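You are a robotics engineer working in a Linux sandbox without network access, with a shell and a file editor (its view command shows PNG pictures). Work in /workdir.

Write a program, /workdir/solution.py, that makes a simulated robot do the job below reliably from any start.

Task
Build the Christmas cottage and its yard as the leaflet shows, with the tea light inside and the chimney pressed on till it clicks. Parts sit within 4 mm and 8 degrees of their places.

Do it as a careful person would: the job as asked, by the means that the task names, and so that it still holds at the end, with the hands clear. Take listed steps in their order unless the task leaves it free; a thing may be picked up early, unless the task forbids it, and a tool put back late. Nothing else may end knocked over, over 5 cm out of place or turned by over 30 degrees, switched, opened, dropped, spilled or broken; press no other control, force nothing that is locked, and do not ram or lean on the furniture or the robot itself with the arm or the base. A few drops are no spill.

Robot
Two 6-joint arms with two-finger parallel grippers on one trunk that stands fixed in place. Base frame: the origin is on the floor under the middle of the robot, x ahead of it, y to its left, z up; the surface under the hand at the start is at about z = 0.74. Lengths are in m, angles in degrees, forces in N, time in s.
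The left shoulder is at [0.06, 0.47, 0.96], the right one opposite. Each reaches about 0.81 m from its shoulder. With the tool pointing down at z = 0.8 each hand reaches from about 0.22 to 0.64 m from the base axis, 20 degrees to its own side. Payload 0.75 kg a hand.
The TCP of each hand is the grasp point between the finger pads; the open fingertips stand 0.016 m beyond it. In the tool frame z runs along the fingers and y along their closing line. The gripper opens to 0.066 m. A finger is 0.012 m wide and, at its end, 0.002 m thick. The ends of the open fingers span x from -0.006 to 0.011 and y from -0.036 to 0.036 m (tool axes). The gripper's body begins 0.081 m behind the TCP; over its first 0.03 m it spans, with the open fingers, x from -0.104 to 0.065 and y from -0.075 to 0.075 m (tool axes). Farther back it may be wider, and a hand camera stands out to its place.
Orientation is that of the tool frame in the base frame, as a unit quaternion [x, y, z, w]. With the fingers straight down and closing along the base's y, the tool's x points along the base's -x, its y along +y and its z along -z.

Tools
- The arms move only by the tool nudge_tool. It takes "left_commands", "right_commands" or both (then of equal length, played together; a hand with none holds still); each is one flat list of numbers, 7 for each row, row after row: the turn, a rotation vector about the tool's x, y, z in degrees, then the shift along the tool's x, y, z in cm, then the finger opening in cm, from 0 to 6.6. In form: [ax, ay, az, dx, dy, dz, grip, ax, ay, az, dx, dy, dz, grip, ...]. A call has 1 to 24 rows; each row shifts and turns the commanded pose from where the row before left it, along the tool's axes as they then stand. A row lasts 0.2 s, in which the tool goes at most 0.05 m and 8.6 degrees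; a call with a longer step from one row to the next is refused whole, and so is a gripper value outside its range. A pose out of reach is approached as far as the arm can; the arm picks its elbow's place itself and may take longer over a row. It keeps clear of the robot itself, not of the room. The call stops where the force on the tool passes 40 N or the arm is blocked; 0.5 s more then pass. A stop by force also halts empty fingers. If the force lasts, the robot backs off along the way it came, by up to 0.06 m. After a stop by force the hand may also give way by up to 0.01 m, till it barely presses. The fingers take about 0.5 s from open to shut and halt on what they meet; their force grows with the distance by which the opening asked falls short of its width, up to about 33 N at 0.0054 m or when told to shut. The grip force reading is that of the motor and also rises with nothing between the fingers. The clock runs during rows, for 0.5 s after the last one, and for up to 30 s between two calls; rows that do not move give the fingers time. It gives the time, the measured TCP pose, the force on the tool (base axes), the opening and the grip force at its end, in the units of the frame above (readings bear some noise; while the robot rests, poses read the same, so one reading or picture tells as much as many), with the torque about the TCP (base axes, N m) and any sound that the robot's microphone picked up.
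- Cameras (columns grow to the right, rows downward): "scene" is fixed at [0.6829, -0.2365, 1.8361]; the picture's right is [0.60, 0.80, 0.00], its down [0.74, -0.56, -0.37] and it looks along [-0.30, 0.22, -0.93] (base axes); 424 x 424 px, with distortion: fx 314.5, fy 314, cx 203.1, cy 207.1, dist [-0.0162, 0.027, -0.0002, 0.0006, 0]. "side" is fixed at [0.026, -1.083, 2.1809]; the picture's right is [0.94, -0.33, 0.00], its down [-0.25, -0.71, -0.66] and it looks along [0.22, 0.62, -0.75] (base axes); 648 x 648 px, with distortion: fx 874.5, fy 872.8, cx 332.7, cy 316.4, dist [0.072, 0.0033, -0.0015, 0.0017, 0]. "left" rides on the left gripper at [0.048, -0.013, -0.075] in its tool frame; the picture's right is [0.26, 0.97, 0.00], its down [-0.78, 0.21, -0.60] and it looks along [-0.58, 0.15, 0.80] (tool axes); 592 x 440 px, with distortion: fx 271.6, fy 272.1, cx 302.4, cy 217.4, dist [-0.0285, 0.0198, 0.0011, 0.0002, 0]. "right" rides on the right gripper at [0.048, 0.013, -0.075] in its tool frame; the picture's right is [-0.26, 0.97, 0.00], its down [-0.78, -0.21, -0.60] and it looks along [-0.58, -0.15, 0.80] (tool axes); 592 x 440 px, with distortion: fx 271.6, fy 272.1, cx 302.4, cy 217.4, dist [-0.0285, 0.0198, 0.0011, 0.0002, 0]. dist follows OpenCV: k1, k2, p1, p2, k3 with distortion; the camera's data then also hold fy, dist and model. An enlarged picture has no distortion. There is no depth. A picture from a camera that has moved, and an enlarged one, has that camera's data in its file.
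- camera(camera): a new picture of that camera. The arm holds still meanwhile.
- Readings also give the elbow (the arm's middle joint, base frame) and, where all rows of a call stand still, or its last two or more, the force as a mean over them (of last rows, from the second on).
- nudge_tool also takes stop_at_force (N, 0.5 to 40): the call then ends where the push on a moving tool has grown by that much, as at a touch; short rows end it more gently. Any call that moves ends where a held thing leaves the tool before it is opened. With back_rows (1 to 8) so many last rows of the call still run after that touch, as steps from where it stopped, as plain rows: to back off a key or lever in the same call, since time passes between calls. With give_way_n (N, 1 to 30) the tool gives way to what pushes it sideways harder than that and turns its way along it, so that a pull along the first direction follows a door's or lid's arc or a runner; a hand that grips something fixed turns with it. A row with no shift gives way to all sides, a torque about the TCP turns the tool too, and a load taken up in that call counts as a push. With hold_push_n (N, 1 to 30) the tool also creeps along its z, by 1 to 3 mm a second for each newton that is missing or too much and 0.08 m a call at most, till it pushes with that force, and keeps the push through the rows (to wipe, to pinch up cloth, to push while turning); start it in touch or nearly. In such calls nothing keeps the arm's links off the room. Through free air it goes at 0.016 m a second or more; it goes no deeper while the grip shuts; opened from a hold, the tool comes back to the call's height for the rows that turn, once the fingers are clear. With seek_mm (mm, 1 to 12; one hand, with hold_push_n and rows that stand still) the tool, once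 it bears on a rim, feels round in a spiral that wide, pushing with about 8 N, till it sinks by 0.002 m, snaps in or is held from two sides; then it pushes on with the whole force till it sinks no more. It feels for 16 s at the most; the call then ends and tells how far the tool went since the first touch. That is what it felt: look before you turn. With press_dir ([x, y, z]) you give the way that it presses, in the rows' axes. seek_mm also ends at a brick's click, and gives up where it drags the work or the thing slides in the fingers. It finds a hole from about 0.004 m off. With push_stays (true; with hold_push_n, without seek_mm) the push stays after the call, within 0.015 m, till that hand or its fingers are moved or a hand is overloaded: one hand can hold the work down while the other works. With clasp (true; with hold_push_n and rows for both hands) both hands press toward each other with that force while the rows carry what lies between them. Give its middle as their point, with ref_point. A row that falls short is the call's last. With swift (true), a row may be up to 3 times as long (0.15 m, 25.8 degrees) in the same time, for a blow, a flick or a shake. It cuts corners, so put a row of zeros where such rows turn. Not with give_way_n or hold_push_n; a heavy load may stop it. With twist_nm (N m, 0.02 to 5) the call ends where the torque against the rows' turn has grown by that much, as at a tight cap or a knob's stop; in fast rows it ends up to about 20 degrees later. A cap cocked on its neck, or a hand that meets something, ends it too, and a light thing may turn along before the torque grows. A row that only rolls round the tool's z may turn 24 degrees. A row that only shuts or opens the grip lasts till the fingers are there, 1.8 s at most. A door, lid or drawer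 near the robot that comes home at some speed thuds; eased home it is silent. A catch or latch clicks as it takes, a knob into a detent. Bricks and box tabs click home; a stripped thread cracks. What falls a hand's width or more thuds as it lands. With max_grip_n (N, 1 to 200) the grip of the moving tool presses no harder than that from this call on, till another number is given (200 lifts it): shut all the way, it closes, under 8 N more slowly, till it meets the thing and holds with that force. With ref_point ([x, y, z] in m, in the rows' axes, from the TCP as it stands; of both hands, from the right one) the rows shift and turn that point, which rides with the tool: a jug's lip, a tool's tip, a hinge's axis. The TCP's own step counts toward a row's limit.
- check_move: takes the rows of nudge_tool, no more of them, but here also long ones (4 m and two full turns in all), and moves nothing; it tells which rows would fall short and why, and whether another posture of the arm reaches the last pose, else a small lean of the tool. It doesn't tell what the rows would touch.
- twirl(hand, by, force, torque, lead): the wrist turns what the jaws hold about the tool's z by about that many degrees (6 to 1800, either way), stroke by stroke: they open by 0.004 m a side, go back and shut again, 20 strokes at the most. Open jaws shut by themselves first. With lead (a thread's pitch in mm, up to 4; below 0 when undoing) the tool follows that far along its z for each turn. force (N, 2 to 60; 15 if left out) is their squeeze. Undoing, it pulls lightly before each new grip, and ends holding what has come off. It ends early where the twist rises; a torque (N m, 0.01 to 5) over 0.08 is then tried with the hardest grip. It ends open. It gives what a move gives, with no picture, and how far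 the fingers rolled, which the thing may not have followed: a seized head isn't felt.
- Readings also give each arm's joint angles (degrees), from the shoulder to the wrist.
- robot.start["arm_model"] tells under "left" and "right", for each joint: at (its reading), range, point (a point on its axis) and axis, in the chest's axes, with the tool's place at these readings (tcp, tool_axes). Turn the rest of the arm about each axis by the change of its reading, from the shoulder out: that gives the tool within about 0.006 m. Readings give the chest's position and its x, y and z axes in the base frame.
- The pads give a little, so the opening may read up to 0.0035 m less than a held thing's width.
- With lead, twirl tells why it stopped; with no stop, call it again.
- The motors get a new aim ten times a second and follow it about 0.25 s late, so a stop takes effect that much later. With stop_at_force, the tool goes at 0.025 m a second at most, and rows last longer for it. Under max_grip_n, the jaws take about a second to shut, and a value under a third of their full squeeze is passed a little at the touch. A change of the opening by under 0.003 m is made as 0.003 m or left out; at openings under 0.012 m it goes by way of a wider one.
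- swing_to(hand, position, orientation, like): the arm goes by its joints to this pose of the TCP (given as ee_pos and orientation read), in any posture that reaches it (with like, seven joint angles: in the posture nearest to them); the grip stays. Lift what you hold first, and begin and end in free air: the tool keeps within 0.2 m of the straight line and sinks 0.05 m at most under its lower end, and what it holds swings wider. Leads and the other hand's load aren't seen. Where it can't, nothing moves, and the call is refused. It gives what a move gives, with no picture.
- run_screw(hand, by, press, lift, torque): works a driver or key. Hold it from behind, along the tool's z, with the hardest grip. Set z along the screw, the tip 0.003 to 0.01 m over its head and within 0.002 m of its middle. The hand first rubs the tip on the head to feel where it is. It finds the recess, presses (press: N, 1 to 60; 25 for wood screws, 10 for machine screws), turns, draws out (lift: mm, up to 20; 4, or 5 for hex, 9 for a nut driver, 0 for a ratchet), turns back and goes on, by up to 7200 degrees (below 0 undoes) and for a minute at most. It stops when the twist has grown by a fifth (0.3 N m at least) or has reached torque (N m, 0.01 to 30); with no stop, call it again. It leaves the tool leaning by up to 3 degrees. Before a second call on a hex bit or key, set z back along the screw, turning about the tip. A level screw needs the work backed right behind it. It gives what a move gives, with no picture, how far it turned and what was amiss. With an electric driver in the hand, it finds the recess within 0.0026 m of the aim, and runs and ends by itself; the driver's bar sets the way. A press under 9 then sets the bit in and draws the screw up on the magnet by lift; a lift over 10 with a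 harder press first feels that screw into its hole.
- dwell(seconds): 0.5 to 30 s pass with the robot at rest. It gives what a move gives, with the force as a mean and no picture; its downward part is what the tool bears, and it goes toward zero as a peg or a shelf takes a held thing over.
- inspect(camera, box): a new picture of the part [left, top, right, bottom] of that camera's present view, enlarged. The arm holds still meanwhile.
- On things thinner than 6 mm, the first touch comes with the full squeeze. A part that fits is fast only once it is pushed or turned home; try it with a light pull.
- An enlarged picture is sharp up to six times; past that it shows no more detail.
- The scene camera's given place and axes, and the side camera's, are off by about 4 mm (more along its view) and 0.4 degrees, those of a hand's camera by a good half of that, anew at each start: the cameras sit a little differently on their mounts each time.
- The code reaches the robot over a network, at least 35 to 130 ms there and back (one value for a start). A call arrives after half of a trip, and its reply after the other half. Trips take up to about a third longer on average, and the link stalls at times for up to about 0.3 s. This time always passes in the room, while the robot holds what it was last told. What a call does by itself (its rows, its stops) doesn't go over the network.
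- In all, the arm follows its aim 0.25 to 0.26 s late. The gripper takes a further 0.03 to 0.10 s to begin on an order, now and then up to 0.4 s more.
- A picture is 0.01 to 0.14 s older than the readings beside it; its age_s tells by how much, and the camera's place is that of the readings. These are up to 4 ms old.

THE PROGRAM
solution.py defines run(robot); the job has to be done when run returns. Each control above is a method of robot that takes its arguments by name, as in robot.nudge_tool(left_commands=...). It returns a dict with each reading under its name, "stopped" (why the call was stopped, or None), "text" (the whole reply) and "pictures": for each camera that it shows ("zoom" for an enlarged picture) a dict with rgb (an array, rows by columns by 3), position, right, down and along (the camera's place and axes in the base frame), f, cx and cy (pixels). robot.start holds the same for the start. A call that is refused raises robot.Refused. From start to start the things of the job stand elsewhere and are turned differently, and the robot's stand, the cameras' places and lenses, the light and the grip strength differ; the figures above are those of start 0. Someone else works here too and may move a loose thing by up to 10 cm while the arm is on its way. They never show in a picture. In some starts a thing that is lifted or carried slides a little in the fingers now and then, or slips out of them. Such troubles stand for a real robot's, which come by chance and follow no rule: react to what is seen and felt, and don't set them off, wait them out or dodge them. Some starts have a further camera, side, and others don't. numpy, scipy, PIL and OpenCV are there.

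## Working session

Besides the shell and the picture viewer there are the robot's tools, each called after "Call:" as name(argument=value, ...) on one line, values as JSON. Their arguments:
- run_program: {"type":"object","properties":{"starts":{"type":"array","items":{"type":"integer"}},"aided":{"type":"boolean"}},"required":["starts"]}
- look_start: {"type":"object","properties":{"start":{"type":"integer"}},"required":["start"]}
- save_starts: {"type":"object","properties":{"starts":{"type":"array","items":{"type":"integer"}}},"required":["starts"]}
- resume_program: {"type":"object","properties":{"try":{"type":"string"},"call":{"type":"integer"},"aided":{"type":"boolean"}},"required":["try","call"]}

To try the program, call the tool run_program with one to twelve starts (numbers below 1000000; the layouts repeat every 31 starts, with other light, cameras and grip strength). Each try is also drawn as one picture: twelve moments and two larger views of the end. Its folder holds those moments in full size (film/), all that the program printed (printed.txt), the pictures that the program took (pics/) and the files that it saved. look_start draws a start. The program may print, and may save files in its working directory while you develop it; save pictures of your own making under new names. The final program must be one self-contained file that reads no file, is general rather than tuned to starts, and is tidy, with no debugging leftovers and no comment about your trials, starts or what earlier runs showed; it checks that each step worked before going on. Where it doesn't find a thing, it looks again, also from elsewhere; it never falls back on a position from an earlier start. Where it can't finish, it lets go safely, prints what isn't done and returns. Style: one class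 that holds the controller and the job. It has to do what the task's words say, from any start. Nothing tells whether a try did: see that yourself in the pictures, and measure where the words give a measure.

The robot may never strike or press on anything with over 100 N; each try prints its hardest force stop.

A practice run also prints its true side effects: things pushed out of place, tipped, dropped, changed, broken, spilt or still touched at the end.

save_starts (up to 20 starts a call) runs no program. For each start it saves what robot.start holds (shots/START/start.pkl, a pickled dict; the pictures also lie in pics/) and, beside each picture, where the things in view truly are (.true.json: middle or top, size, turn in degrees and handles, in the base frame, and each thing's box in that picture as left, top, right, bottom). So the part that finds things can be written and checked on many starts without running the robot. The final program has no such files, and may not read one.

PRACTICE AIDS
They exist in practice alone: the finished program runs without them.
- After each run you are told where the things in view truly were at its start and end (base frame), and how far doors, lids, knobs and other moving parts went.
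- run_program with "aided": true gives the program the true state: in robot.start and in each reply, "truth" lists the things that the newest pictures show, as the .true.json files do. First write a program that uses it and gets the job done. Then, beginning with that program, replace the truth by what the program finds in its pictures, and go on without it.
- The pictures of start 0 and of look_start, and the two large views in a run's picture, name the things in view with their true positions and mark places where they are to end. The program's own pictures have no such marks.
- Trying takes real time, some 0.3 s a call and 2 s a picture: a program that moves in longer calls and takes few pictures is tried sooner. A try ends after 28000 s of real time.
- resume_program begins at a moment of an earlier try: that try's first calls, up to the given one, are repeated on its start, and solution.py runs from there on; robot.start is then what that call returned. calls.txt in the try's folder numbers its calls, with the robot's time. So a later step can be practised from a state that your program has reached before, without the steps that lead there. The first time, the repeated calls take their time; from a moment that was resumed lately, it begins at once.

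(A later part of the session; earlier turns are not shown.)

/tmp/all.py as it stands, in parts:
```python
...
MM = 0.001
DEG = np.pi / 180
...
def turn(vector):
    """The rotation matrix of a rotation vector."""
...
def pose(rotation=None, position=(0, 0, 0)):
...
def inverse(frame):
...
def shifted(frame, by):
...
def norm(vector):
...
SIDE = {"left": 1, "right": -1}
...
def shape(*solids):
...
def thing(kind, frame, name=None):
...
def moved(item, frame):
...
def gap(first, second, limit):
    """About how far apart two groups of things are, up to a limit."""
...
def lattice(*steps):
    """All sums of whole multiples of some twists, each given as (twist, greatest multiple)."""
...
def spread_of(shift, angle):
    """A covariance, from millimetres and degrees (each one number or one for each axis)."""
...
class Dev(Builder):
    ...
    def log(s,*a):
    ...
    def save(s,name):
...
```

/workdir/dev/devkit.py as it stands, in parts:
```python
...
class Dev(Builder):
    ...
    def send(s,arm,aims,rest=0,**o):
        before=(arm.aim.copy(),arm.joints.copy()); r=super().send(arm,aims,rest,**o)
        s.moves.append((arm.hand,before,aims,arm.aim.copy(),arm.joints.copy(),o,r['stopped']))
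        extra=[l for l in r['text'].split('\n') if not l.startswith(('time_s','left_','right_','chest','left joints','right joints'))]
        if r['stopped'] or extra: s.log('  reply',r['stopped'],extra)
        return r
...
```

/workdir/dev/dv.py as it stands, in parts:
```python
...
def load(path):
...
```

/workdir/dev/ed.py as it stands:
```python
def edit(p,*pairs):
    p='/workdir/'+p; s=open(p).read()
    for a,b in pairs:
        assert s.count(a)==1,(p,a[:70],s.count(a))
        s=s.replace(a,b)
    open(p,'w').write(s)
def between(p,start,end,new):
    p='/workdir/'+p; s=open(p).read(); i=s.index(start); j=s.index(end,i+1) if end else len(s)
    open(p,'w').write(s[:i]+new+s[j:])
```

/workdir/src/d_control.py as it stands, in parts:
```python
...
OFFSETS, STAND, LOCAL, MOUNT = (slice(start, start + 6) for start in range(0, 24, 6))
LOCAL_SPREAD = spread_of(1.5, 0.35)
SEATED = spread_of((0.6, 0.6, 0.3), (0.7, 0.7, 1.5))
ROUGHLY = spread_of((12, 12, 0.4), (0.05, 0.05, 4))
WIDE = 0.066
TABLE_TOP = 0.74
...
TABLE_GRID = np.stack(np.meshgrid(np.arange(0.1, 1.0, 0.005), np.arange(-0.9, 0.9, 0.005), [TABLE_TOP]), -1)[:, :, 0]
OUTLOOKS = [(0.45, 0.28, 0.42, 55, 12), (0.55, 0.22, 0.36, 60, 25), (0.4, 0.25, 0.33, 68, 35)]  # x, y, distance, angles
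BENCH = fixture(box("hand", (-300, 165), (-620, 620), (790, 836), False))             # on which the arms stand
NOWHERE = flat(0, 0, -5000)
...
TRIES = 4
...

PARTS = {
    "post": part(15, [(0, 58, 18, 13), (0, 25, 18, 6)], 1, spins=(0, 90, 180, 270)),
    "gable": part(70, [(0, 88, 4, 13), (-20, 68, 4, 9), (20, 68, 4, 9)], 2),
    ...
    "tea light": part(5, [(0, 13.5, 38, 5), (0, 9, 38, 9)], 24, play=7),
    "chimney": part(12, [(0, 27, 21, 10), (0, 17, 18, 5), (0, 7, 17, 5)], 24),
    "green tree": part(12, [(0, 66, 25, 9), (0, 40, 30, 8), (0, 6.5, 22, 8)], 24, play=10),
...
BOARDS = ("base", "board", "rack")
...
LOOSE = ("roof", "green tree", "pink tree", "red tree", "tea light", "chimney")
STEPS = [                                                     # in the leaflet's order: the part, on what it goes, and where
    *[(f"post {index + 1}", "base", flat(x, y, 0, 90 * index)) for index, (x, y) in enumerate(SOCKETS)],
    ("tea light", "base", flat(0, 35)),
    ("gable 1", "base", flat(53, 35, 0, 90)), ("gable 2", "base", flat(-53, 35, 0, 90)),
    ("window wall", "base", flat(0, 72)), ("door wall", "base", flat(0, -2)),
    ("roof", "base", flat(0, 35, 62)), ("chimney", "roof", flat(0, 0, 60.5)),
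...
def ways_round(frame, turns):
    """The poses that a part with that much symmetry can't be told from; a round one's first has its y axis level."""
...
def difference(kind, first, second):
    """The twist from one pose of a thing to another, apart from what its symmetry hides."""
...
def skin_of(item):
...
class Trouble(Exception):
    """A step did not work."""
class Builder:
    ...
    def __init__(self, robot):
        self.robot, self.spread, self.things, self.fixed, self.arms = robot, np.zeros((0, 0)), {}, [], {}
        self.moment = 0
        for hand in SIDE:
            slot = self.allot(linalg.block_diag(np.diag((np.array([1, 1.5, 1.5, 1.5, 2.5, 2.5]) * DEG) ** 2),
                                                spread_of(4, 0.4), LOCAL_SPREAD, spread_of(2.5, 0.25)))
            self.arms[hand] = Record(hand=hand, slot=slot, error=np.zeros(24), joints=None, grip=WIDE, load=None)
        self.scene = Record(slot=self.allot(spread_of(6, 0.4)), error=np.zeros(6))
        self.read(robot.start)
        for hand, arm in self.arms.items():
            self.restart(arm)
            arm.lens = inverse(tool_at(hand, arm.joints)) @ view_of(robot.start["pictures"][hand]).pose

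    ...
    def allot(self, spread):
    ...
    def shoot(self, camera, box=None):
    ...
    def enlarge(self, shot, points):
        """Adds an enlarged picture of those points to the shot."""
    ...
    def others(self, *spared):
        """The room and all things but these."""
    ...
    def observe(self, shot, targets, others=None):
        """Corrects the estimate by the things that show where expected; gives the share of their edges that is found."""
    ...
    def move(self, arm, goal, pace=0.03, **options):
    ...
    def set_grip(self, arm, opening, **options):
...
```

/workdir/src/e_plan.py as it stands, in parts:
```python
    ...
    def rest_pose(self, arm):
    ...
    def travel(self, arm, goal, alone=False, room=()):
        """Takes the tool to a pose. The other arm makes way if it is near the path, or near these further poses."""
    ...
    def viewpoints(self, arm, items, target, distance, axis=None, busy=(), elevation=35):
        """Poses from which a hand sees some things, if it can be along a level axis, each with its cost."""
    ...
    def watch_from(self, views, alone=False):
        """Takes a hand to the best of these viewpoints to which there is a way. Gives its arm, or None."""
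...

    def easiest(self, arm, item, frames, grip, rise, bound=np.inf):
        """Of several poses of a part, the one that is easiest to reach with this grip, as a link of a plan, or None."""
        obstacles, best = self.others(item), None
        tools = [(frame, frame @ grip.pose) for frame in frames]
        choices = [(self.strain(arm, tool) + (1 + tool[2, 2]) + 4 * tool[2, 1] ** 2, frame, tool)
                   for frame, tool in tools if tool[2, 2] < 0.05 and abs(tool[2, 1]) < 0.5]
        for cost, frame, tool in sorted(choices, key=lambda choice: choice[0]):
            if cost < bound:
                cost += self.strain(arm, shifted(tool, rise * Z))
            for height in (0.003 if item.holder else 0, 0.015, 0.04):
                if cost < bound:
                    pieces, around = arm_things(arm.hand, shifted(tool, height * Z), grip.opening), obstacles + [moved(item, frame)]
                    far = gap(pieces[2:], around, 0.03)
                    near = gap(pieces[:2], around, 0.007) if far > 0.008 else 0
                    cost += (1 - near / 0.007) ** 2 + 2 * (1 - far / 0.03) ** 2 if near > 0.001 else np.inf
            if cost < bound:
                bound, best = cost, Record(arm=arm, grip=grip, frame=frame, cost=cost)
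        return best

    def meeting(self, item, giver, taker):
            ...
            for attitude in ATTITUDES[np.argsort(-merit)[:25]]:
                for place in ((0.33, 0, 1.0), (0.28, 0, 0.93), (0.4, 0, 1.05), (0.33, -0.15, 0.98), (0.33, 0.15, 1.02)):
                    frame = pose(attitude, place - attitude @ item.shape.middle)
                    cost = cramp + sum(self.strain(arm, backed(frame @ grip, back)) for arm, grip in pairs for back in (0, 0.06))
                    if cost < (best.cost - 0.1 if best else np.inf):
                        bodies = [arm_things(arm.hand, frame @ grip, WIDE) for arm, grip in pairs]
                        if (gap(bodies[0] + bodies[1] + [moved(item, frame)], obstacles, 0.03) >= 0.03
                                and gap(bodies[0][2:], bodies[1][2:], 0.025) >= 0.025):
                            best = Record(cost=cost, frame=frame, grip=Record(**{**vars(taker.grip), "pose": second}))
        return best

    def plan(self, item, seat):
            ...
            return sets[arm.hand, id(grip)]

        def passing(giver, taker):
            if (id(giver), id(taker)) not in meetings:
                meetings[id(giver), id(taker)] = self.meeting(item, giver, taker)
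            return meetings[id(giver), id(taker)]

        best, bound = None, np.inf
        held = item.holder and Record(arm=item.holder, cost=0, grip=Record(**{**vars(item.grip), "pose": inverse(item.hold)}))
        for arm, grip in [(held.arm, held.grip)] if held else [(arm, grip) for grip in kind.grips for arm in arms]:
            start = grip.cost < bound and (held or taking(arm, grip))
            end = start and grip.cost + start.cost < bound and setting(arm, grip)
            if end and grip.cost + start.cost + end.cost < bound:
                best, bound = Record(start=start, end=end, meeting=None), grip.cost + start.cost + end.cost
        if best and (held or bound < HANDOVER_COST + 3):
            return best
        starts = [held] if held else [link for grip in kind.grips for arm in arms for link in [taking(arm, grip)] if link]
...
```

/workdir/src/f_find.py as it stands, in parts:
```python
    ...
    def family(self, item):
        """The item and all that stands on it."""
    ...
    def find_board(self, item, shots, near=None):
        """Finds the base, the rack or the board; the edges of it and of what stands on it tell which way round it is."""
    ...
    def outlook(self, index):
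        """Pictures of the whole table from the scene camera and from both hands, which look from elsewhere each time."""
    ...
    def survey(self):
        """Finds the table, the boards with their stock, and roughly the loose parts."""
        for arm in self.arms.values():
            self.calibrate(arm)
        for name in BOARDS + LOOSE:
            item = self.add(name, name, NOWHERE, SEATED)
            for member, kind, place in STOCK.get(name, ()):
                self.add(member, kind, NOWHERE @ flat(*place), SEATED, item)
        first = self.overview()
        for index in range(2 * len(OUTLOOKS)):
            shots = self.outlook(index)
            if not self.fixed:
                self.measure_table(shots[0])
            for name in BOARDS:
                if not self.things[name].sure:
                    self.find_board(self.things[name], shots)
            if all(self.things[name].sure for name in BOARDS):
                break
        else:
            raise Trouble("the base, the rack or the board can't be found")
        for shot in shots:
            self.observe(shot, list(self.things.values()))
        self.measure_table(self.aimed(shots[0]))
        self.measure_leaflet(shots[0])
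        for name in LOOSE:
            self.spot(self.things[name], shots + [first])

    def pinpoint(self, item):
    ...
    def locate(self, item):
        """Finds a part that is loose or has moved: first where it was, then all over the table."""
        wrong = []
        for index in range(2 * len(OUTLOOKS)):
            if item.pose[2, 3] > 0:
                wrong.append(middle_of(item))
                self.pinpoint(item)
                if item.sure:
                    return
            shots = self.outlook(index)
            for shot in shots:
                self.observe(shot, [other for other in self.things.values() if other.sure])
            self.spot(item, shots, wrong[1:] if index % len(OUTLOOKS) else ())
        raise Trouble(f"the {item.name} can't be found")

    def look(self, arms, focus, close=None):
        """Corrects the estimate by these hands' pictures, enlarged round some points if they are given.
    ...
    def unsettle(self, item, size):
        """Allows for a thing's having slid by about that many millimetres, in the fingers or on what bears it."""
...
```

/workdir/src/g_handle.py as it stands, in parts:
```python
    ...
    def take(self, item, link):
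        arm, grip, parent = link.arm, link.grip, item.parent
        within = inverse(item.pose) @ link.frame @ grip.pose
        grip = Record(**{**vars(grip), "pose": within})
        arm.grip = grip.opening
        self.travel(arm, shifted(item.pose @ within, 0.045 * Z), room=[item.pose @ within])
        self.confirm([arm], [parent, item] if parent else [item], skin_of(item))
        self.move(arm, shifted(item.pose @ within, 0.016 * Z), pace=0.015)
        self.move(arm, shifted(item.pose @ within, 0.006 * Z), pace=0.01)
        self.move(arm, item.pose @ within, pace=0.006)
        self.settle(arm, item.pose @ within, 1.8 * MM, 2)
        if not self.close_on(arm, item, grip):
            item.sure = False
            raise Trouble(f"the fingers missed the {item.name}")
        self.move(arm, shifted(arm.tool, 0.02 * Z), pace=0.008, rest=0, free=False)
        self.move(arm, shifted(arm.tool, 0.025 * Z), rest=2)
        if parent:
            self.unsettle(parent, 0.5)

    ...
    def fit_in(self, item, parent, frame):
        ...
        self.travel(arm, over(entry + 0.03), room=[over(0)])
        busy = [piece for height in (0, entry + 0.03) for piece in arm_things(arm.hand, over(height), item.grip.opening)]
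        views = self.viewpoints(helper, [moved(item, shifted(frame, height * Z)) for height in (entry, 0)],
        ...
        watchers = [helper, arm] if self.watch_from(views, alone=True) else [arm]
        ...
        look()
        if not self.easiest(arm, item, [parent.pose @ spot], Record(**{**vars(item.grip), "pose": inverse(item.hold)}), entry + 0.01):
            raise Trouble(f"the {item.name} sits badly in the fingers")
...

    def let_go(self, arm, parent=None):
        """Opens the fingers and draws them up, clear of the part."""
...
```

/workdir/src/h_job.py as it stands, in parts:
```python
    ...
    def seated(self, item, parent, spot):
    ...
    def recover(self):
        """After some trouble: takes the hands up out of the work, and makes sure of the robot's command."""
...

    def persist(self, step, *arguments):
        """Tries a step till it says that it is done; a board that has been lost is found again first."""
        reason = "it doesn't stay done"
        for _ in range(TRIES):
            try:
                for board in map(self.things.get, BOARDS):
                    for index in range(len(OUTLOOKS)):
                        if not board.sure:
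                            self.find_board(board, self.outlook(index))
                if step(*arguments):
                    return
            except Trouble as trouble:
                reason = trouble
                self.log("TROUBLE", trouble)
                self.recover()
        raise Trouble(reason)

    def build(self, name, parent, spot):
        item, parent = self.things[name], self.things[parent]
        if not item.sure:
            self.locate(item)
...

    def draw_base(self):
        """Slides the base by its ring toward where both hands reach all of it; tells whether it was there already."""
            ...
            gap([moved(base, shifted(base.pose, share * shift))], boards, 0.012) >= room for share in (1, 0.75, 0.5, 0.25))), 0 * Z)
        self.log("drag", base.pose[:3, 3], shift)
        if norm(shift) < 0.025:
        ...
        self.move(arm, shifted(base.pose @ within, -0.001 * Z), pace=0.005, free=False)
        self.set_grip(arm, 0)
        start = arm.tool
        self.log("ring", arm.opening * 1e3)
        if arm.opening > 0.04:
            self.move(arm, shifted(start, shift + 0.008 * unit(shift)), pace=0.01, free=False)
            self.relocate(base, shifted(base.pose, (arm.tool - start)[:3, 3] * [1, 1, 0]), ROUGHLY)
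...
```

```bash
cd /workdir && python - <<'E'
import sys; sys.path.insert(0,'dev')
from ed import *
edit('src/d_control.py',('[(0, 27, 21, 10), (0, 17, 18, 5), (0, 7, 17, 5)]','[(0, 28.5, 21, 7), (0, 13, 17, 5), (0, 6, 17, 5)]'),
('''OUTLOOKS = [(0.45, 0.28, 0.42, 55, 12), (0.55, 0.22, 0.36, 60, 25), (0.4, 0.25, 0.33, 68, 35)]  # x, y, distance, angles
''','''OUTLOOKS = [(0.45, 0.28, 0.42, 55, 12), (0.38, 0.16, 0.32, 70, 40), (0.57, 0.2, 0.34, 58, 30),  # x, y, distance, angles
            (0.38, 0.45, 0.33, 70, 0), (0.62, 0.42, 0.35, 58, 0)]
'''),
('''LOCAL_SPREAD = spread_of(1.5, 0.35)
''','''LOCAL_SPREAD = spread_of(1.5, 0.35)
ARM_SPREAD = linalg.block_diag(np.diag((np.array([1, 1.5, 1.5, 1.5, 2.5, 2.5]) * DEG) ** 2),
                               spread_of(4, 0.4), LOCAL_SPREAD, spread_of(2.5, 0.25))
'''),
('''            slot = self.allot(linalg.block_diag(np.diag((np.array([1, 1.5, 1.5, 1.5, 2.5, 2.5]) * DEG) ** 2),
                                                spread_of(4, 0.4), LOCAL_SPREAD, spread_of(2.5, 0.25)))
            self.arms[hand] = Record(hand=hand, slot=slot, error=np.zeros(24), joints=None, grip=WIDE, load=None)
''','''            self.arms[hand] = Record(hand=hand, slot=self.allot(ARM_SPREAD), error=np.zeros(24), joints=None, grip=WIDE, load=None)
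'''))
edit('src/f_find.py',('''        for index in range(2 * len(OUTLOOKS)):
            shots = self.outlook(index)
            if not self.fixed:''','''        for index in range(len(OUTLOOKS)):
            shots = self.outlook(index)
            if not self.fixed:'''),
('''        for name in LOOSE:
            self.spot(self.things[name], shots + [first])
''','''        shots += [first] + self.outlook(index + 1)
        for shot in shots[-3:]:
            self.observe(shot, [item for item in self.things.values() if item.sure])
        for name in LOOSE:
            self.spot(self.things[name], shots)
'''),
('''        for index in range(2 * len(OUTLOOKS)):
            if item.pose[2, 3] > 0:''','''        for index in range(len(OUTLOOKS) + 2):
            if item.pose[2, 3] > 0:'''),
('''wrong[1:] if index % len(OUTLOOKS) else ())''','''wrong[1:])'''))
edit('src/g_handle.py',('''        self.move(arm, shifted(arm.tool, 0.025 * Z), rest=2)
        if parent:''','''        housed = parent is self.things["base"]
        self.move(arm, shifted(arm.tool, max(0.025, housed * PARTS[item.kind].entry) * Z), pace=0.015, rest=2)
        if parent:'''),
('''    def let_go(self, arm, parent=None):''','''    def set_down(self, item):
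        """Puts the held part on a free spot of the table, standing or lying."""
        arm, kind, table = item.holder, PARTS[item.kind], self.fixed[0].shape.solids[0]
        turns = [turn(Z * yaw * DEG) @ turn(X * tilt * DEG) for yaw in range(0, 360, 30) for tilt in (0, 95)]
        places = [place for place in TABLE_GRID[::8, ::8].reshape(-1, 3) if np.all(np.abs(place - table.middle)[:2] < (table.high - table.middle)[:2] - 0.1)]
        for place in sorted(places, key=lambda place: norm(place - [0.45, 0.4 * SIDE[arm.hand], TABLE_TOP]))[:150]:
            if gap([thing("tea light", pose(None, place))], self.others(item, self.fixed[0]), 0.07) < 0.07:
                continue
            frames = [pose(rotation, place - (rotation @ item.shape.middle) * [1, 1, 0] - Z * (item.shape.skin @ rotation[2]).min())
                      for way in turns for rotation in (frame[:3, :3] for frame in ways_round(pose(way), 12 if kind.round else 4))]
            link = self.easiest(arm, item, frames, self.held_grip(item), 0.04, 8)
            if link:
                break
        else:
            raise Trouble(f"there is no room for the {item.name}")
        self.travel(arm, shifted(link.frame, 0.04 * Z) @ inverse(item.hold))
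        self.unsettle(item, 2)
        self.look([arm], [item])
        self.move(arm, shifted(arm.tool, (TABLE_TOP + 0.001 - skin_of(item)[:, 2].min()) * Z), pace=0.008, free=False)
        self.let_go(arm)
        item.sure = False

    def let_go(self, arm, parent=None):'''),
('''Record(**{**vars(item.grip), "pose": inverse(item.hold)}), entry + 0.01)''','''self.held_grip(item), entry + 0.01)'''))
edit('src/e_plan.py',('''grip=Record(**{**vars(item.grip), "pose": inverse(item.hold)}))''','''grip=self.held_grip(item))'''),
('''    def easiest(self,''','''    def held_grip(self, item):
        return regripped(item.grip, inverse(item.hold))

    def easiest(self,'''),
('''Record(**{**vars(taker.grip), "pose": second})''','''regripped(taker.grip, second)'''))
edit('src/g_handle.py',('''Record(**{**vars(grip), "pose": within})''','''regripped(grip, within)'''))
edit('src/d_control.py',('''PARTS = {
''','''def regripped(grip, frame):
    return Record(**{**vars(grip), "pose": frame})


PARTS = {
'''))
between('src/h_job.py','    def persist(','    def build(','''    def persist(self, step, *arguments):
        """Tries a step till it says that it is done; a board that has been lost is found again first."""
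        reason = "it doesn't stay done"
        for attempt in range(TRIES):
            try:
                for board in map(self.things.get, BOARDS):
                    for index in range(len(OUTLOOKS)):
                        if not board.sure:
                            self.find_board(board, self.outlook(index))
                if step(*arguments):
                    return
            except Trouble as trouble:
                reason = trouble
                self.log("TROUBLE", trouble)
                self.recover()
                for arm in self.arms.values():
                    self.spread[arm.slot, arm.slot] += 0.01 * attempt * ARM_SPREAD
        raise Trouble(reason)

''')
between('src/h_job.py','    def draw_base(','        self.log("drag"','''    def lay_aside(self, item):
        """Puts a loose part out of the way."""
        if not item.holder:
            if not item.sure:
                self.locate(item)
            kind = PARTS[item.kind]
            links = [link for grip in kind.grips for arm in self.arms.values()
                     for link in [self.easiest(arm, item, ways_round(item.pose, kind.turns), grip, 0.04, 12)] if link]
            if not links:
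                raise Trouble(f"the {item.name} can't be gripped")
            self.take(item, min(links, key=lambda link: link.cost + 0.3 * link.grip.cost))
        self.set_down(item)
        return True

    def in_the_way(self, shift, items):
        """Those of these things that the base would come too near, were it slid by that much."""
        base = self.things["base"]
        swept = [moved(base, shifted(base.pose, share * shift)) for share in (1, 0.75, 0.5, 0.25)]
        return (item for item in items if gap(swept, [item], 0.012) < np.clip(gap([base], [item], 0.012) - 2 * MM, -5 * MM, 0.01))

    def best_shift(self, names):
        """The shift that takes the base past these things, as near as can be to where both hands reach all of it."""
        base, table = self.things["base"], self.fixed[0].shape.solids[0]
        near = table.low[0] - 0.02 + base.pose[0, 3] - skin_of(base)[:, 0].min()
        ideal = np.array([max(near, 0.375), 0.04, base.pose[2, 3]]) - base.pose[:3, 3]
        shifts = sorted(ideal + lattice((0.01 * X, 20), (0.01 * Y, 12)), key=lambda shift: norm((shift - ideal) * [1.5, 1, 1]))
        return next((shift for shift in shifts
                     if shift[0] >= ideal[0] and not any(self.in_the_way(shift, map(self.things.get, names)))), 0 * Z)

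    def clear_way(self):
        """Lays aside the loose parts that would keep the base from being slid."""
        shift = self.best_shift(BOARDS[1:])
        if norm(shift - self.best_shift(BOARDS[1:] + LOOSE)) > 0.025:
            for item in list(self.in_the_way(shift, map(self.things.get, LOOSE))):
                self.log("ASIDE", item.name)
                self.persist(self.lay_aside, item)

    def draw_base(self):
        """Slides the base by its ring toward where both hands reach all of it; tells whether it was there already."""
        base, shift = self.things["base"], self.best_shift(BOARDS[1:] + LOOSE)
''')
edit('src/h_job.py',('''        self.set_grip(arm, 0)
        start = arm.tool
''','''        self.set_grip(arm, 0)
        for item in map(self.things.get, LOOSE):
            item.sure &= gap([base], [item], 0.012) >= 0.012
        start = arm.tool
'''))
open('src/h_job.py','a').write('''
    def review(self):
        """Looks the whole work over from both sides, and notes which parts don't show in their places."""
        base, shares = self.things["base"], {}
        parts = self.family(base)[1:]
        for arm in self.arms.values():
            if self.watch_from(self.viewpoints(arm, self.family(base), base.pose[:3, 3] + 0.03 * Z, 0.3, elevation=50)):
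                for item in parts:
                    self.unsettle(item, 1)
                for name, share in self.observe(self.enlarge(self.shoot(arm.hand), skin_of(base)), self.family(base)).items():
                    shares[name] = max(share, shares.get(name, 0))
        for name, parent, spot in STEPS:
            item = self.things[name]
            self.log("REVIEW", name, shares.get(name, -1.0), difference(item.kind, self.things[parent].pose @ spot, item.pose) * U)
            item.sure = shares.get(name, 1) > 0.4
            item.done = item.sure and self.seated(item, self.things[parent], spot)
        return True

    def assemble(self):
        self.survey()
        self.log("SURVEYED")
        for item in map(self.things.get, LOOSE[1:]):
            with suppress(Trouble):
                self.locate(item)
        with suppress(Trouble):
            self.clear_way()
        self.persist(self.draw_base)
        for _ in range(2):
            for step in self.left_to_do():
                self.persist(self.build, *step)
            self.persist(self.review)

    def left_to_do(self):
        return [step for step in STEPS if step[0] not in self.things or not self.things[step[0]].done]

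    def finish(self):
        """Puts down what the hands still hold, and takes them clear."""
        for arm in self.arms.values():
            with suppress(Trouble):
                if arm.load:
                    self.persist(self.lay_aside, arm.load)
        for arm in self.arms.values():
            with suppress(Trouble):
                self.travel(arm, self.rest_pose(arm))

    def work(self):
        try:
            self.assemble()
        except (Trouble, self.robot.Refused) as trouble:
            print(f"Stopped: {trouble}.")
        self.finish()
        missing = [name for name, _, _ in self.left_to_do()]
        print(f"Not in place: {', '.join(missing)}." if missing else "The cottage and its yard are built.")
''')
E
cat dev/build.py; cat > dev/exp15.py <<'E'
def body(b):
    b.survey(); b.save('survey')
    for item in map(b.things.get, LOOSE[1:]):
        b.current=item.name
        try: b.locate(item)
        except Trouble as t: b.log('NOT FOUND',t)
    b.save('located')
    try: b.clear_way()
    except Trouble as t: b.log('NOT CLEARED',t)
    b.persist(b.draw_base); b.save('drag')
    for name,parent,spot in [STEPS[i] for i in ORDER]:
        b.current=name; b.log('=====',name,'%.0fs real'%(time.time()-b.t0))
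        try:
            if parent=='roof' and not b.things['roof'].sure: b.locate(b.things['roof'])
            b.persist(b.build,name,parent,spot); b.save(name)
        except Trouble as t:
            b.log('GAVE UP',name,t); b.save('fail'+name)
            for a in b.arms.values():
                if a.load: b.persist(b.lay_aside,a.load)
    if len(ORDER)==18: b.persist(b.review)
    b.finish()
ORDER=[4,10,11,12,13,17]
E
python dev/build.py exp15 && python -c "import solution"
```

```text
import sys,glob
src=''.join(open(f).read() for f in sorted(glob.glob('/workdir/src/*.py')))
if len(sys.argv)>1: src+='\n'+open('/workdir/dev/devkit.py').read()+'\n'+open('/workdir/dev/'+sys.argv[1]+'.py').read()
open('/workdir/solution.py','w').write(src.rstrip()+'\n')
compile(src,'solution.py','exec')
```

```bash
cd /workdir && sed -i 's/^ORDER=.*/ORDER=list(range(18))/' dev/exp15.py && python dev/build.py exp15 && rm -rf runs/0{02,03,04,07,08,09,10,11,16,17,18,19,21}_start*/pics
```

```text
(no output)
```

Call:
run_program(starts=[1,4,5,8,9], aided=true)

```text
start 1: the program ran to its end; ended at 2938 s after 1728 calls; force stops 1, the hardest at 74 N; side effects: none; picture: runs/023_start1/film.png
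truly, at the start (base frame, m): snowy yard base middle [0.471, 0.074, 0.752], turned -87.0 degrees; grooved corner post middle [0.297, 0.483, 0.785], turned -83.0 degrees; grooved corner post middle [0.306, 0.417, 0.785], turned -83.0 degrees; grooved corner post middle [0.314, 0.352, 0.785], turned -83.0 degrees; grooved corner post middle [0.322, 0.286, 0.785], turned -83.0 degrees; door wall middle [0.361, 0.456, 0.793], turned -83.0 degrees; window wall middle [0.378, 0.327, 0.793], turned -83.0 degrees; gable wall middle [0.418, 0.483, 0.812], turned -83.0 degrees; gable wall middle [0.492, 0.493, 0.812], turned -83.0 degrees; battery tea light middle [0.362, -0.214, 0.776], turned 61.0 degrees; cottage roof middle [0.491, 0.316, 0.794], turned -83.0 degrees; picket fence middle [0.315, -0.315, 0.77], turned -90.0 degrees; picket fence middle [0.37, -0.315, 0.77], turned -90.0 degrees; green brush tree middle [0.676, -0.337, 0.754], turned -133.0 degrees; pink brush tree middle [0.644, -0.255, 0.753], turned -33.0 degrees; red brush tree middle [0.496, -0.387, 0.788], turned -89.0 degrees
truly, at the end (base frame, m): snowy yard base middle [0.373, 0.041, 0.752], turned -87.0 degrees; grooved corner post middle [0.442, 0.098, 0.787], turned -176.0 degrees; grooved corner post middle [0.448, -0.008, 0.787], turned 94.0 degrees; grooved corner post middle [0.375, -0.012, 0.787], turned 3.0 degrees; grooved corner post middle [0.368, 0.094, 0.787], turned -86.0 degrees; door wall middle [0.372, 0.04, 0.795], turned 94.0 degrees; window wall middle [0.445, 0.045, 0.795], turned 94.0 degrees; gable wall middle [0.412, -0.01, 0.814], turned -176.0 degrees; gable wall middle [0.405, 0.096, 0.814], turned 4.0 degrees; battery tea light middle [0.36, -0.215, 0.776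], turned 61.0 degrees; cottage roof middle [0.409, 0.044, 0.859], turned -86.0 degrees; picket fence middle [0.291, -0.022, 0.772], turned 94.0 degrees; picket fence middle [0.284, 0.094, 0.772], turned -86.0 degrees; green brush tree middle [0.429, 0.147, 0.806], turned 152.0 degrees; pink brush tree middle [0.348, 0.14, 0.788], turned -159.0 degrees; red brush tree middle [0.435, -0.059, 0.796], turned -146.0 degrees

start 4: the program ran to its end; ended at 1118 s after 676 calls; force stops 0; side effects: none; picture: runs/023_start4/film.png
truly, at the start (base frame, m): snowy yard base middle [0.48, 0.028, 0.752], turned -11.0 degrees; grooved corner post middle [0.354, 0.412, 0.785], turned -85.0 degrees; grooved corner post middle [0.359, 0.346, 0.785], turned -85.0 degrees; grooved corner post middle [0.365, 0.281, 0.785], turned -85.0 degrees; grooved corner post middle [0.37, 0.215, 0.785], turned -85.0 degrees; door wall middle [0.416, 0.382, 0.793], turned -85.0 degrees; window wall middle [0.427, 0.253, 0.793], turned -85.0 degrees; gable wall middle [0.474, 0.407, 0.812], turned -85.0 degrees; gable wall middle [0.549, 0.413, 0.812], turned -85.0 degrees; battery tea light middle [0.303, -0.303, 0.765], turned -4.0 degrees; cottage roof middle [0.559, 0.276, 0.794], turned -15.0 degrees; picket fence middle [0.36, -0.38, 0.77], turned -89.0 degrees; picket fence middle [0.415, -0.379, 0.77], turned -89.0 degrees; green brush tree middle [0.614, -0.267, 0.798], turned 10.0 degrees; pink brush tree middle [0.558, -0.296, 0.786], turned -89.0 degrees; red brush tree middle [0.584, -0.552, 0.754], turned -55.0 degrees
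truly, at the end (base frame, m): snowy yard base middle [0.401, 0.043, 0.752], turned -9.0 degrees; grooved corner post middle [0.361, 0.122, 0.787], turned -99.0 degrees; grooved corner post middle [0.466, 0.105, 0.788], turned 171.0 degrees; grooved corner post middle [0.454, 0.032, 0.788], turned 81.0 degrees; grooved corner post middle [0.349, 0.049, 0.787], turned -10.0 degrees; door wall middle [0.401, 0.04, 0.795], turned 171.0 degrees; window wall middle [0.413, 0.113, 0.795], turned 170.0 degrees; gable wall middle [0.46, 0.069, 0.814], turned -99.0 degrees; gable wall middle [0.355, 0.086, 0.814], turned -99.0 degrees; battery tea light middle [0.302, -0.303, 0.765], turned -5.0 degrees; cottage roof middle [0.407, 0.077, 0.859], turned -9.0 degrees; picket fence middle [0.445, -0.051, 0.772], turned -9.0 degrees; picket fence middle [0.33, -0.033, 0.772], turned 171.0 degrees; green brush tree middle [0.31, 0.121, 0.806], turned -52.0 degrees; pink brush tree middle [0.3, 0.039, 0.788], turned -147.0 degrees; red brush tree middle [0.584, -0.552, 0.754], turned -55.0 degrees

start 5: the program ran to its end; ended at 1226 s after 770 calls; force stops 0; side effects: cottage fir0 is still touched; picture: runs/023_start5/film.png
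truly, at the start (base frame, m): snowy yard base middle [0.519, 0.016, 0.752], turned -91.0 degrees; grooved corner post middle [0.365, 0.451, 0.785], turned -95.0 degrees; grooved corner post middle [0.359, 0.386, 0.785], turned -95.0 degrees; grooved corner post middle [0.354, 0.32, 0.785], turned -95.0 degrees; grooved corner post middle [0.348, 0.254, 0.785], turned -95.0 degrees; door wall middle [0.421, 0.412, 0.793], turned -95.0 degrees; window wall middle [0.411, 0.282, 0.793], turned -95.0 degrees; gable wall middle [0.483, 0.427, 0.812], turned -95.0 degrees; gable wall middle [0.558, 0.42, 0.812], turned -95.0 degrees; battery tea light middle [0.286, -0.382, 0.759], turned 100.0 degrees; cottage roof middle [0.552, 0.271, 0.794], turned -74.0 degrees; picket fence middle [0.358, -0.378, 0.77], turned -91.0 degrees; picket fence middle [0.413, -0.379, 0.77], turned -91.0 degrees; green brush tree middle [0.587, -0.121, 0.775], turned 110.0 degrees; pink brush tree middle [0.559, -0.301, 0.786], turned -91.0 degrees; red brush tree middle [0.618, -0.312, 0.788], turned -166.0 degrees
truly, at the end (base frame, m): snowy yard base middle [0.377, 0.039, 0.752], turned -89.0 degrees; grooved corner post middle [0.447, 0.094, 0.787], turned -179.0 degrees; grooved corner post middle [0.45, -0.012, 0.788], turned 91.0 degrees; grooved corner post middle [0.376, -0.014, 0.788], turned 2.0 degrees; grooved corner post middle [0.373, 0.092, 0.787], turned -88.0 degrees; door wall middle [0.375, 0.039, 0.795], turned 92.0 degrees; window wall middle [0.449, 0.041, 0.795], turned 91.0 degrees; gable wall middle [0.413, -0.013, 0.814], turned -178.0 degrees; gable wall middle [0.411, 0.093, 0.814], turned -178.0 degrees; battery tea light middle [0.412, 0.039, 0.778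], turned 119.0 degrees; cottage roof middle [0.412, 0.041, 0.859], turned 91.0 degrees; picket fence middle [0.358, -0.378, 0.77], turned -91.0 degrees; picket fence middle [0.413, -0.379, 0.77], turned -91.0 degrees; green brush tree middle [0.522, -0.125, 0.797], turned 52.0 degrees; pink brush tree middle [0.559, -0.301, 0.786], turned -91.0 degrees; red brush tree middle [0.618, -0.312, 0.788], turned -166.0 degrees
EXC

start 8: the program ran to its end; ended at 1353 s after 780 calls; force stops 0; side effects: none; picture: runs/023_start8/film.png
truly, at the start (base frame, m): snowy yard base middle [0.426, 0.128, 0.752], turned -159.0 degrees; grooved corner post middle [0.307, 0.563, 0.785], turned -95.0 degrees; grooved corner post middle [0.301, 0.497, 0.785], turned -95.0 degrees; grooved corner post middle [0.296, 0.431, 0.785], turned -95.0 degrees; grooved corner post middle [0.29, 0.365, 0.785], turned -95.0 degrees; door wall middle [0.364, 0.523, 0.793], turned -95.0 degrees; window wall middle [0.353, 0.393, 0.793], turned -95.0 degrees; gable wall middle [0.425, 0.538, 0.812], turned -95.0 degrees; gable wall middle [0.5, 0.531, 0.812], turned -95.0 degrees; battery tea light middle [0.249, -0.327, 0.753], turned -101.0 degrees; cottage roof middle [0.483, 0.363, 0.794], turned -92.0 degrees; picket fence middle [0.343, -0.284, 0.77], turned -84.0 degrees; picket fence middle [0.398, -0.278, 0.77], turned -84.0 degrees; green brush tree middle [0.525, -0.098, 0.804], turned -84.0 degrees; pink brush tree middle [0.534, -0.183, 0.786], turned -84.0 degrees; red brush tree middle [0.56, -0.409, 0.754], turned -117.0 degrees
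truly, at the end (base frame, m): snowy yard base middle [0.384, 0.081, 0.752], turned -159.0 degrees; grooved corner post middle [0.46, 0.032, 0.787], turned 111.0 degrees; grooved corner post middle [0.361, -0.006, 0.787], turned 21.0 degrees; grooved corner post middle [0.334, 0.064, 0.787], turned -69.0 degrees; grooved corner post middle [0.433, 0.101, 0.787], turned -159.0 degrees; door wall middle [0.384, 0.082, 0.795], turned 20.0 degrees; window wall middle [0.41, 0.012, 0.795], turned -159.0 degrees; gable wall middle [0.347, 0.028, 0.814], turned -70.0 degrees; gable wall middle [0.447, 0.066, 0.814], turned -69.0 degrees; battery tea light middle [0.397, 0.047, 0.778], turned -67.0 degrees; cottage roof middle [0.396, 0.047, 0.859], turned -159.0 degrees; picket fence middle [0.3, 0.14, 0.772], turned -159.0 degrees; picket fence middle [0.408, 0.181, 0.772], turned -159.0 degrees; green brush tree middle [0.503, 0.059, 0.806], turned -140.0 degrees; pink brush tree middle [0.534, -0.183, 0.786], turned -84.0 degrees; red brush tree middle [0.308, -0.008, 0.796], turned 122.0 degrees

start 9: the program ran to its end; ended at 1436 s after 968 calls; force stops 0; side effects: cottage front is still touched; picture: runs/023_start9/film.png
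truly, at the start (base frame, m): snowy yard base middle [0.455, 0.028, 0.752], turned -171.0 degrees; grooved corner post middle [0.349, 0.465, 0.785], turned -94.0 degrees; grooved corner post middle [0.344, 0.399, 0.785], turned -94.0 degrees; grooved corner post middle [0.339, 0.333, 0.785], turned -94.0 degrees; grooved corner post middle [0.334, 0.267, 0.785], turned -94.0 degrees; door wall middle [0.406, 0.425, 0.793], turned -94.0 degrees; window wall middle [0.396, 0.296, 0.793], turned -94.0 degrees; gable wall middle [0.467, 0.441, 0.812], turned -94.0 degrees; gable wall middle [0.542, 0.435, 0.812], turned -94.0 degrees; battery tea light middle [0.518, -0.131, 0.765], turned 6.0 degrees; cottage roof middle [0.535, 0.291, 0.794], turned 33.0 degrees; picket fence middle [0.369, -0.359, 0.77], turned -90.0 degrees; picket fence middle [0.424, -0.359, 0.77], turned -90.0 degrees; green brush tree middle [0.604, -0.514, 0.754], turned -177.0 degrees; pink brush tree middle [0.57, -0.281, 0.786], turned -90.0 degrees; red brush tree middle [0.569, -0.366, 0.794], turned -90.0 degrees
truly, at the end (base frame, m): snowy yard base middle [0.393, 0.03, 0.752], turned -172.0 degrees; grooved corner post middle [0.456, -0.034, 0.787], turned 98.0 degrees; grooved corner post middle [0.351, -0.049, 0.787], turned 8.0 degrees; grooved corner post middle [0.34, 0.024, 0.788], turned -172.0 degrees; grooved corner post middle [0.512, 0.039, 0.769], turned -96.0 degrees; door wall middle [0.339, 0.083, 0.962], turned 96.0 degrees; window wall middle [0.405, -0.042, 0.795], turned -172.0 degrees; gable wall middle [0.346, -0.014, 0.814], turned -81.0 degrees; gable wall middle [0.455, 0.004, 0.814], turned -89.0 degrees; battery tea light middle [0.398, -0.005, 0.778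], turned 120.0 degrees; cottage roof middle [0.533, 0.292, 0.794], turned 33.0 degrees; picket fence middle [0.369, -0.359, 0.77], turned -90.0 degrees; picket fence middle [0.424, -0.359, 0.77], turned -90.0 degrees; green brush tree middle [0.604, -0.514, 0.754], turned -177.0 degrees; pink brush tree middle [0.57, -0.281, 0.786], turned -90.0 degrees; red brush tree middle [0.569, -0.366, 0.794], turned -90.0 degrees
EXC
```

```bash
cd /workdir; cat > dev/sm <<'E'
#!/usr/bin/env python3
# usage: sm RUN [START..] : one line per step
import sys,glob,re
run='%03d'%int(sys.argv[1])
for d in sorted(glob.glob(f'/workdir/runs/{run}_start*'),key=lambda d:int(d.split('start')[1])):
    s=d.split('start')[1]
    if sys.argv[2:] and s not in sys.argv[2:]: continue
    out=[]; cur=['pre',0,0,[],0]
    def flush():
        n,taps,ho,tr,c=cur
        t=[]
        for x in tr:
            if t and t[-1][0]==x: t[-1][1]+=1
            else: t.append([x,1])
        out.append(n.replace(' ','')+':%d'%taps+'H'*ho+(' @%s['%c+'; '.join(x+('*%d'%k if k>1 else '') for x,k in t)+']' if t else ''))
    for l in open(d+'/log.txt'):
        m=re.match(r'\[(\d+) \d+s\] (.*)',l)
        if not m:
            if re.match(r'\S*(Error|Trouble|Refused)',l): cur[3].append('EXC '+l.strip()[:80])
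            continue
        c,t=m.groups()
        if t.startswith('====='): flush(); cur=[re.sub(r' \d+s real','',t[6:]),0,0,[],c]
        elif t.startswith('touch'): cur[1]+=1
        elif t.startswith('passed'): cur[2]+=1
        elif t.startswith('TROUBLE'): cur[3].append(t[8:].replace('the ','').replace(cur[0],'X').replace('is not where it was expected','?').replace('no grip takes X to its place','noplan'))
        elif t.startswith(('GAVE UP','NOT ','ASIDE')): cur[3].append(t[:7] if t[0]=='G' else t[:40])
        elif t.startswith('  reply') and not t.startswith('  reply None []'): cur[3].append('<'+re.sub(r"[\[\]']|None |sound: ",'',t[8:])[:40]+'>')
    flush(); print(s+':',' '.join(out))
E
chmod +x dev/sm; dev/sm 23 | cut -c1-1800
```

```text
1: pre:0 @0[<head pan, tilt: 5.7, 47.7>*37; NOT FOUND the tea light can't be found; <head pan, tilt: 5.7, 47.7>*22; NOT FOUND the chimney can't be found; <head pan, tilt: 5.7, 47.7>*8] post1:1 @267[<head pan, tilt: 5.7, 47.7>*16] post2:3 @292[<head pan, tilt: 5.7, 47.7>*29] post3:1 @333[<head pan, tilt: 5.7, 47.7>*18] post4:4 @369[<head pan, tilt: 5.7, 47.7>*35] tealight:0 @417[<head pan, tilt: 5.7, 47.7>*22; X can't be found; <head pan, tilt: 5.7, 47.7>*22; X can't be found; <head pan, tilt: 5.7, 47.7>*22; X can't be found; <head pan, tilt: 5.7, 47.7>*22; X can't be found; GAVE UP] gable1:1 @763[<head pan, tilt: 5.7, 47.7>*21] gable2:1 @801[<head pan, tilt: 5.7, 47.7>*21] windowwall:1 @840[<head pan, tilt: 5.7, 47.7>*21] doorwall:1 @879[<head pan, tilt: 5.7, 47.7>*21] roof:1 @919[<head pan, tilt: 5.7, 47.7>*9; X slipped out of fingers; <head pan, tilt: 5.7, 47.7>*20] chimney:0 @982[<head pan, tilt: 5.7, 47.7>*20; X can't be found; <head pan, tilt: 5.7, 47.7>*22; X can't be found; <head pan, tilt: 5.7, 47.7>*24; X can't be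 found; <head pan, tilt: 5.7, 47.7>*24; X can't be found; GAVE UP] greentree:1 @1348[<head pan, tilt: 5.7, 47.7>*26] pinktree:4 @1398[<head pan, tilt: 5.7, 47.7>*53; X slipped out of fingers; <head pan, tilt: 5.7, 47.7, stops so far:>*4] redtree:3 @1517[<head pan, tilt: 5.7, 47.7, stops so far:>*28] snowman:1 @1555[<head pan, tilt: 5.7, 47.7, stops so far:>*16] lamp:1 @1581[<head pan, tilt: 5.7, 47.7, stops so far:>*18] fence1:1 @1616[<head pan, tilt: 5.7, 47.7, stops so far:>*26] fence2:2 @1667[<head pan, tilt: 5.7, 47.7, stops so far:>; X ?; <head pan, tilt: 5.7, 47.7, stops so far:>*32]
4: pre:0 post1:1 post2:1 post3:4 post4:1 tealight:0 @219[noplan*4; GAVE UP] gable1:1 gable2:1 windowwall:1 doorwall:2 roof:1 chimney:1 @416[<heard: snap>] greentree:1 pinktree:1 redtree:0 @540[noplan*4; GAVE UP] snowman:1 lamp:1 fence1:1 fence2:1 @630[X ?]
5: pre:0 @0[<stopped in row 9 (left hand): the held t>*2] post1:6 post2:2 post3:1 post4:4 tealight:1 gable1:1 gable2:1 windowwall:1 doorwall:1 roof:1 chimney:1 @554[<heard: snap>; X slipped out of fingers; X can't be found*3; GAVE UP] greentree:0 @751[noplan*4; GAVE UP; there is no room for X*4; EXC <run_path>.Trouble: no grip takes the green tree to its place; EXC <run_path>.Trouble: there is no room for the green tree]
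8: pre:0 post1:2 post2:3 post3:3 post4:5 tealight:1 gable1:1 gable2:1 windowwall:1 doorwall:1 roof:1 chimney:0 @513[noplan*4; GAVE UP] greentree:1 pinktree:0 @542[noplan*4; GAVE UP] redtree:1 snowman:1 lamp:2 fence1:1 fence2:1
9: pre:0 post1:1 post2:1 @111[X ?; X can't be found] post3:1 post4:1 tealight:1 gable1:1 gable2:2 windowwall:1 doorwall:28 @548[<"left hand out of reach, approached as f>*6; <the left forearm leant on something, up >*3; <"left hand out of reach, approached as f>*2; <the left forearm leant on something, up >*2; <"left hand out of reach, approached as f>; <the left forearm leant on something, up >; X doesn't go in; X ?*2; other hand missed X; GAVE UP; there is no room for X*4; EXC <run_path>.Trouble: the other hand missed the door wall; EXC <run_path>.Trouble: there is no room for the door wall]
```

```bash
cd /workdir && python - <<'E'
import sys; sys.path.insert(0,'dev')
from ed import *
edit('dev/devkit.py',("'chest',","'chest','head pan',"))
edit('dev/sm',("elif t.startswith('  reply') and not t.startswith('  reply None []')","elif t.startswith('  reply') and not t.startswith(('  reply None []',\"  reply None ['head\"))"))
E
dev/sm 23 1 | cut -c1-900; dev/lg 23 1 | grep -v "reply None \['head" | grep -n "PIN\|reply\|TROUBLE" | cut -c1-230 | head -24; python - <<'E'
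import pickle
for s in range(16):
    d=pickle.load(open(f'/workdir/shots/{s}/start.pkl','rb')); print(s,list(d['pictures']),[round(x,2) for x in d['pictures']['scene']['position']],d['pictures']['scene']['rgb'].shape,[k for k in d if 'head' in k])
E
```

```text
1: pre:0 @0[NOT FOUND the tea light can't be found; NOT FOUND the chimney can't be found] post1:1 post2:3 post3:1 post4:4 tealight:0 @417[X can't be found*4; GAVE UP] gable1:1 gable2:1 windowwall:1 doorwall:1 roof:1 @919[X slipped out of fingers] chimney:0 @982[X can't be found*4; GAVE UP] greentree:1 pinktree:4 @1398[X slipped out of fingers] redtree:3 snowman:1 lamp:1 fence1:1 fence2:2 @1667[X ?]
1:[34 70s] PIN#19 green tree True [ 679.59 -331.17  747.44] tilt 102 0.57/2.78/0.53 0.12/0.64/0.36
2:[43 83s] PIN#22 pink tree True [ 645.82 -245.53  749.62] tilt 106 0.62/1.92/0.54 0.40/1.37/0.44 0.38/1.03/0.28 0.30/0.94/0.39 0.22/0.65/0.21
3:[53 104s] PIN#25 red tree True [ 498.47 -383.26  787.86] tilt 0 0.69/2.57/0.85 0.41/1.10/0.41 0.34/1.05/0.37 0.32/0.93/0.37 0.29/0.91/0.40
4:[62 118s] PIN#28 tea light False [643.25  57.99 758.08] tilt 107 0.64/1.49/0.21 0.61/1.48/0.14 0.64/1.47/0.14 0.63/1.46/0.13 0.61/1.43/0.12
5:[81 162s] PIN#34 tea light False [653.58  52.85 758.51] tilt 102 0.67/1.35/0.05 0.60/1.31/0.07 0.58/1.31/0.15 0.59/1.28/0.06 0.60/1.20/0.12
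6:[102 206s] PIN#40 tea light False [696.04  49.06 758.75] tilt 99 0.58/2.00/0.21 0.57/1.96/0.20 0.57/1.94/0.07 0.57/1.89/0.22 0.51/1.81/0.13
7:[119 236s] PIN#46 tea light False [762.6  189.42 758.94] tilt 95 0.41/0.97/0.16 0.39/0.92/0.14 0.38/0.91/0.14 0.40/0.90/0.19 0.39/0.89/0.11
8:[136 268s] PIN#52 tea light False [728.61 210.42 763.78] tilt 22 0.78/2.75/0.19 0.77/2.67/0.20 0.74/2.64/0.10 0.76/2.62/0.12 0.73/2.56/0.14
9:[152 296s] PIN#58 tea light False [736.38 352.33 757.83] tilt 104 0.77/2.73/0.18 0.75/2.64/0.19 0.73/2.53/0.15 0.75/2.52/0.21 0.70/2.51/0.13
11:[169 324s] PIN#65 chimney False [790.31  44.24 752.36] tilt 74 0.97/0.32/0.02 0.93/0.32/0.12 1.00/0.31/0.10 1.00/0.31/0.10 1.00/0.31/0.11
12:[178 336s] PIN#69 chimney False [787.24  38.49 752.12] tilt 75 1.00/0.31/0.06 0.99/0.31/0.12 1.00/0.31/0.14 0.99/0.31/0.14 0.99/0.31/0.10
13:[194 362s] PIN#75 chimney False [717.69  42.43 756.42] tilt 49 0.62/0.32/0.08 0.34/0.28/0.08 0.45/0.27/0.07 0.20/0.20/0.06 0.25/0.20/0.11
14:[210 388s] PIN#81 chimney False [746.7  209.94 756.41] tilt 50 0.42/0.29/0.13 0.22/0.19/0.11 0.21/0.19/0.08 0.29/0.18/0.09 0.16/0.14/0.09
15:[227 421s] PIN#87 chimney False [791.63 188.25 751.56] tilt 77
16:[242 444s] PIN#93 chimney False [762.38 350.76 756.39] tilt 49 0.36/0.28/0.08 0.35/0.28/0.07 0.31/0.25/0.08 0.29/0.24/0.07 0.30/0.23/0.05
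77:[434 767s] PIN#133 tea light False [750.    43.02 758.96] tilt 93 0.49/1.15/0.14 0.47/1.11/0.13 0.47/1.10/0.16 0.43/1.00/0.18 0.42/0.98/0.17
78:[450 794s] PIN#139 tea light False [736.31  46.7  758.15] tilt 99 0.57/1.35/0.14 0.44/1.35/0.09 0.61/1.31/0.15 0.45/1.31/0.07 0.55/1.30/0.16
79:[466 821s] PIN#145 tea light False [732.26 190.8  757.86] tilt 109 0.76/1.75/0.20 0.75/1.75/0.17 0.74/1.71/0.20 0.72/1.69/0.17 0.71/1.65/0.19
80:[489 862s] PIN#154 tea light False [764.62 215.53 758.77] tilt 96 0.69/1.63/0.22 0.69/1.61/0.17 0.68/1.60/0.21 0.70/1.60/0.16 0.70/1.59/0.17
81:[504 891s] TROUBLE the tea light can't be found
82:[520 919s] PIN#166 tea light False [740.82  45.2  758.78] tilt 99 0.54/1.26/0.14 0.58/1.24/0.16 0.53/1.22/0.16 0.51/1.21/0.14 0.44/1.18/0.09
83:[536 946s] PIN#172 tea light False [738.16  46.77 758.15] tilt 99 0.58/1.33/0.15 0.55/1.28/0.14 0.55/1.28/0.16 0.54/1.26/0.11 0.47/1.25/0.07
84:[551 970s] PIN#178 tea light False [733.95 186.49 758.68] tilt 99 0.76/2.66/0.12 0.76/2.64/0.18 0.75/2.64/0.19 0.72/2.60/0.15 0.74/2.58/0.22
85:[574 1013s] PIN#187 tea light False [764.8  216.87 757.71] tilt 110 0.74/2.63/0.17 0.72/2.55/0.17 0.74/2.55/0.13 0.71/2.53/0.12 0.73/2.53/0.10
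0 ['scene', 'right', 'left', 'side'] [np.float64(0.68), np.float64(-0.24), np.float64(1.84)] (424, 424, 3) []
1 ['scene', 'right', 'left', 'side'] [np.float64(-0.13), np.float64(0.01), np.float64(1.5)] (424, 424, 3) ['head pan, tilt']
2 ['scene', 'right', 'left', 'side'] [np.float64(0.46), np.float64(-0.18), np.float64(2.22)] (424, 424, 3) []
3 ['scene', 'right', 'left', 'side'] [np.float64(0.25), np.float64(-0.23), np.float64(1.83)] (424, 424, 3) []
4 ['scene', 'right', 'left', 'side'] [np.float64(0.15), np.float64(-0.19), np.float64(1.91)] (424, 424, 3) []
5 ['scene', 'right', 'left', 'side'] [np.float64(0.59), np.float64(0.07), np.float64(1.85)] (424, 424, 3) []
6 ['scene', 'right', 'left', 'side'] [np.float64(0.55), np.float64(0.21), np.float64(2.24)] (424, 424, 3) []
7 ['scene', 'right', 'left', 'side'] [np.float64(0.65), np.float64(-0.22), np.float64(1.81)] (424, 424, 3) []
8 ['scene', 'right', 'left', 'side'] [np.float64(0.73), np.float64(0.35), np.float64(2.23)] (424, 424, 3) []
9 ['scene', 'right', 'left', 'side'] [np.float64(0.03), np.float64(0.01), np.float64(2.27)] (424, 424, 3) []
10 ['scene', 'right', 'left', 'side'] [np.float64(0.51), np.float64(-0.04), np.float64(1.91)] (424, 424, 3) []
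11 ['scene', 'right', 'left', 'side'] [np.float64(0.28), np.float64(0.05), np.float64(1.97)] (424, 424, 3) []
12 ['scene', 'right', 'left', 'side'] [np.float64(0.41), np.float64(-0.1), np.float64(1.9)] (424, 424, 3) []
13 ['scene', 'right', 'left', 'side'] [np.float64(0.62), np.float64(0.12), np.float64(1.9)] (424, 424, 3) []
14 ['scene', 'right', 'left', 'side'] [np.float64(0.6), np.float64(-0.35), np.float64(1.8)] (424, 424, 3) []
15 ['scene', 'right', 'left', 'side'] [np.float64(0.57), np.float64(0.23), np.float64(1.85)] (424, 424, 3) []
```

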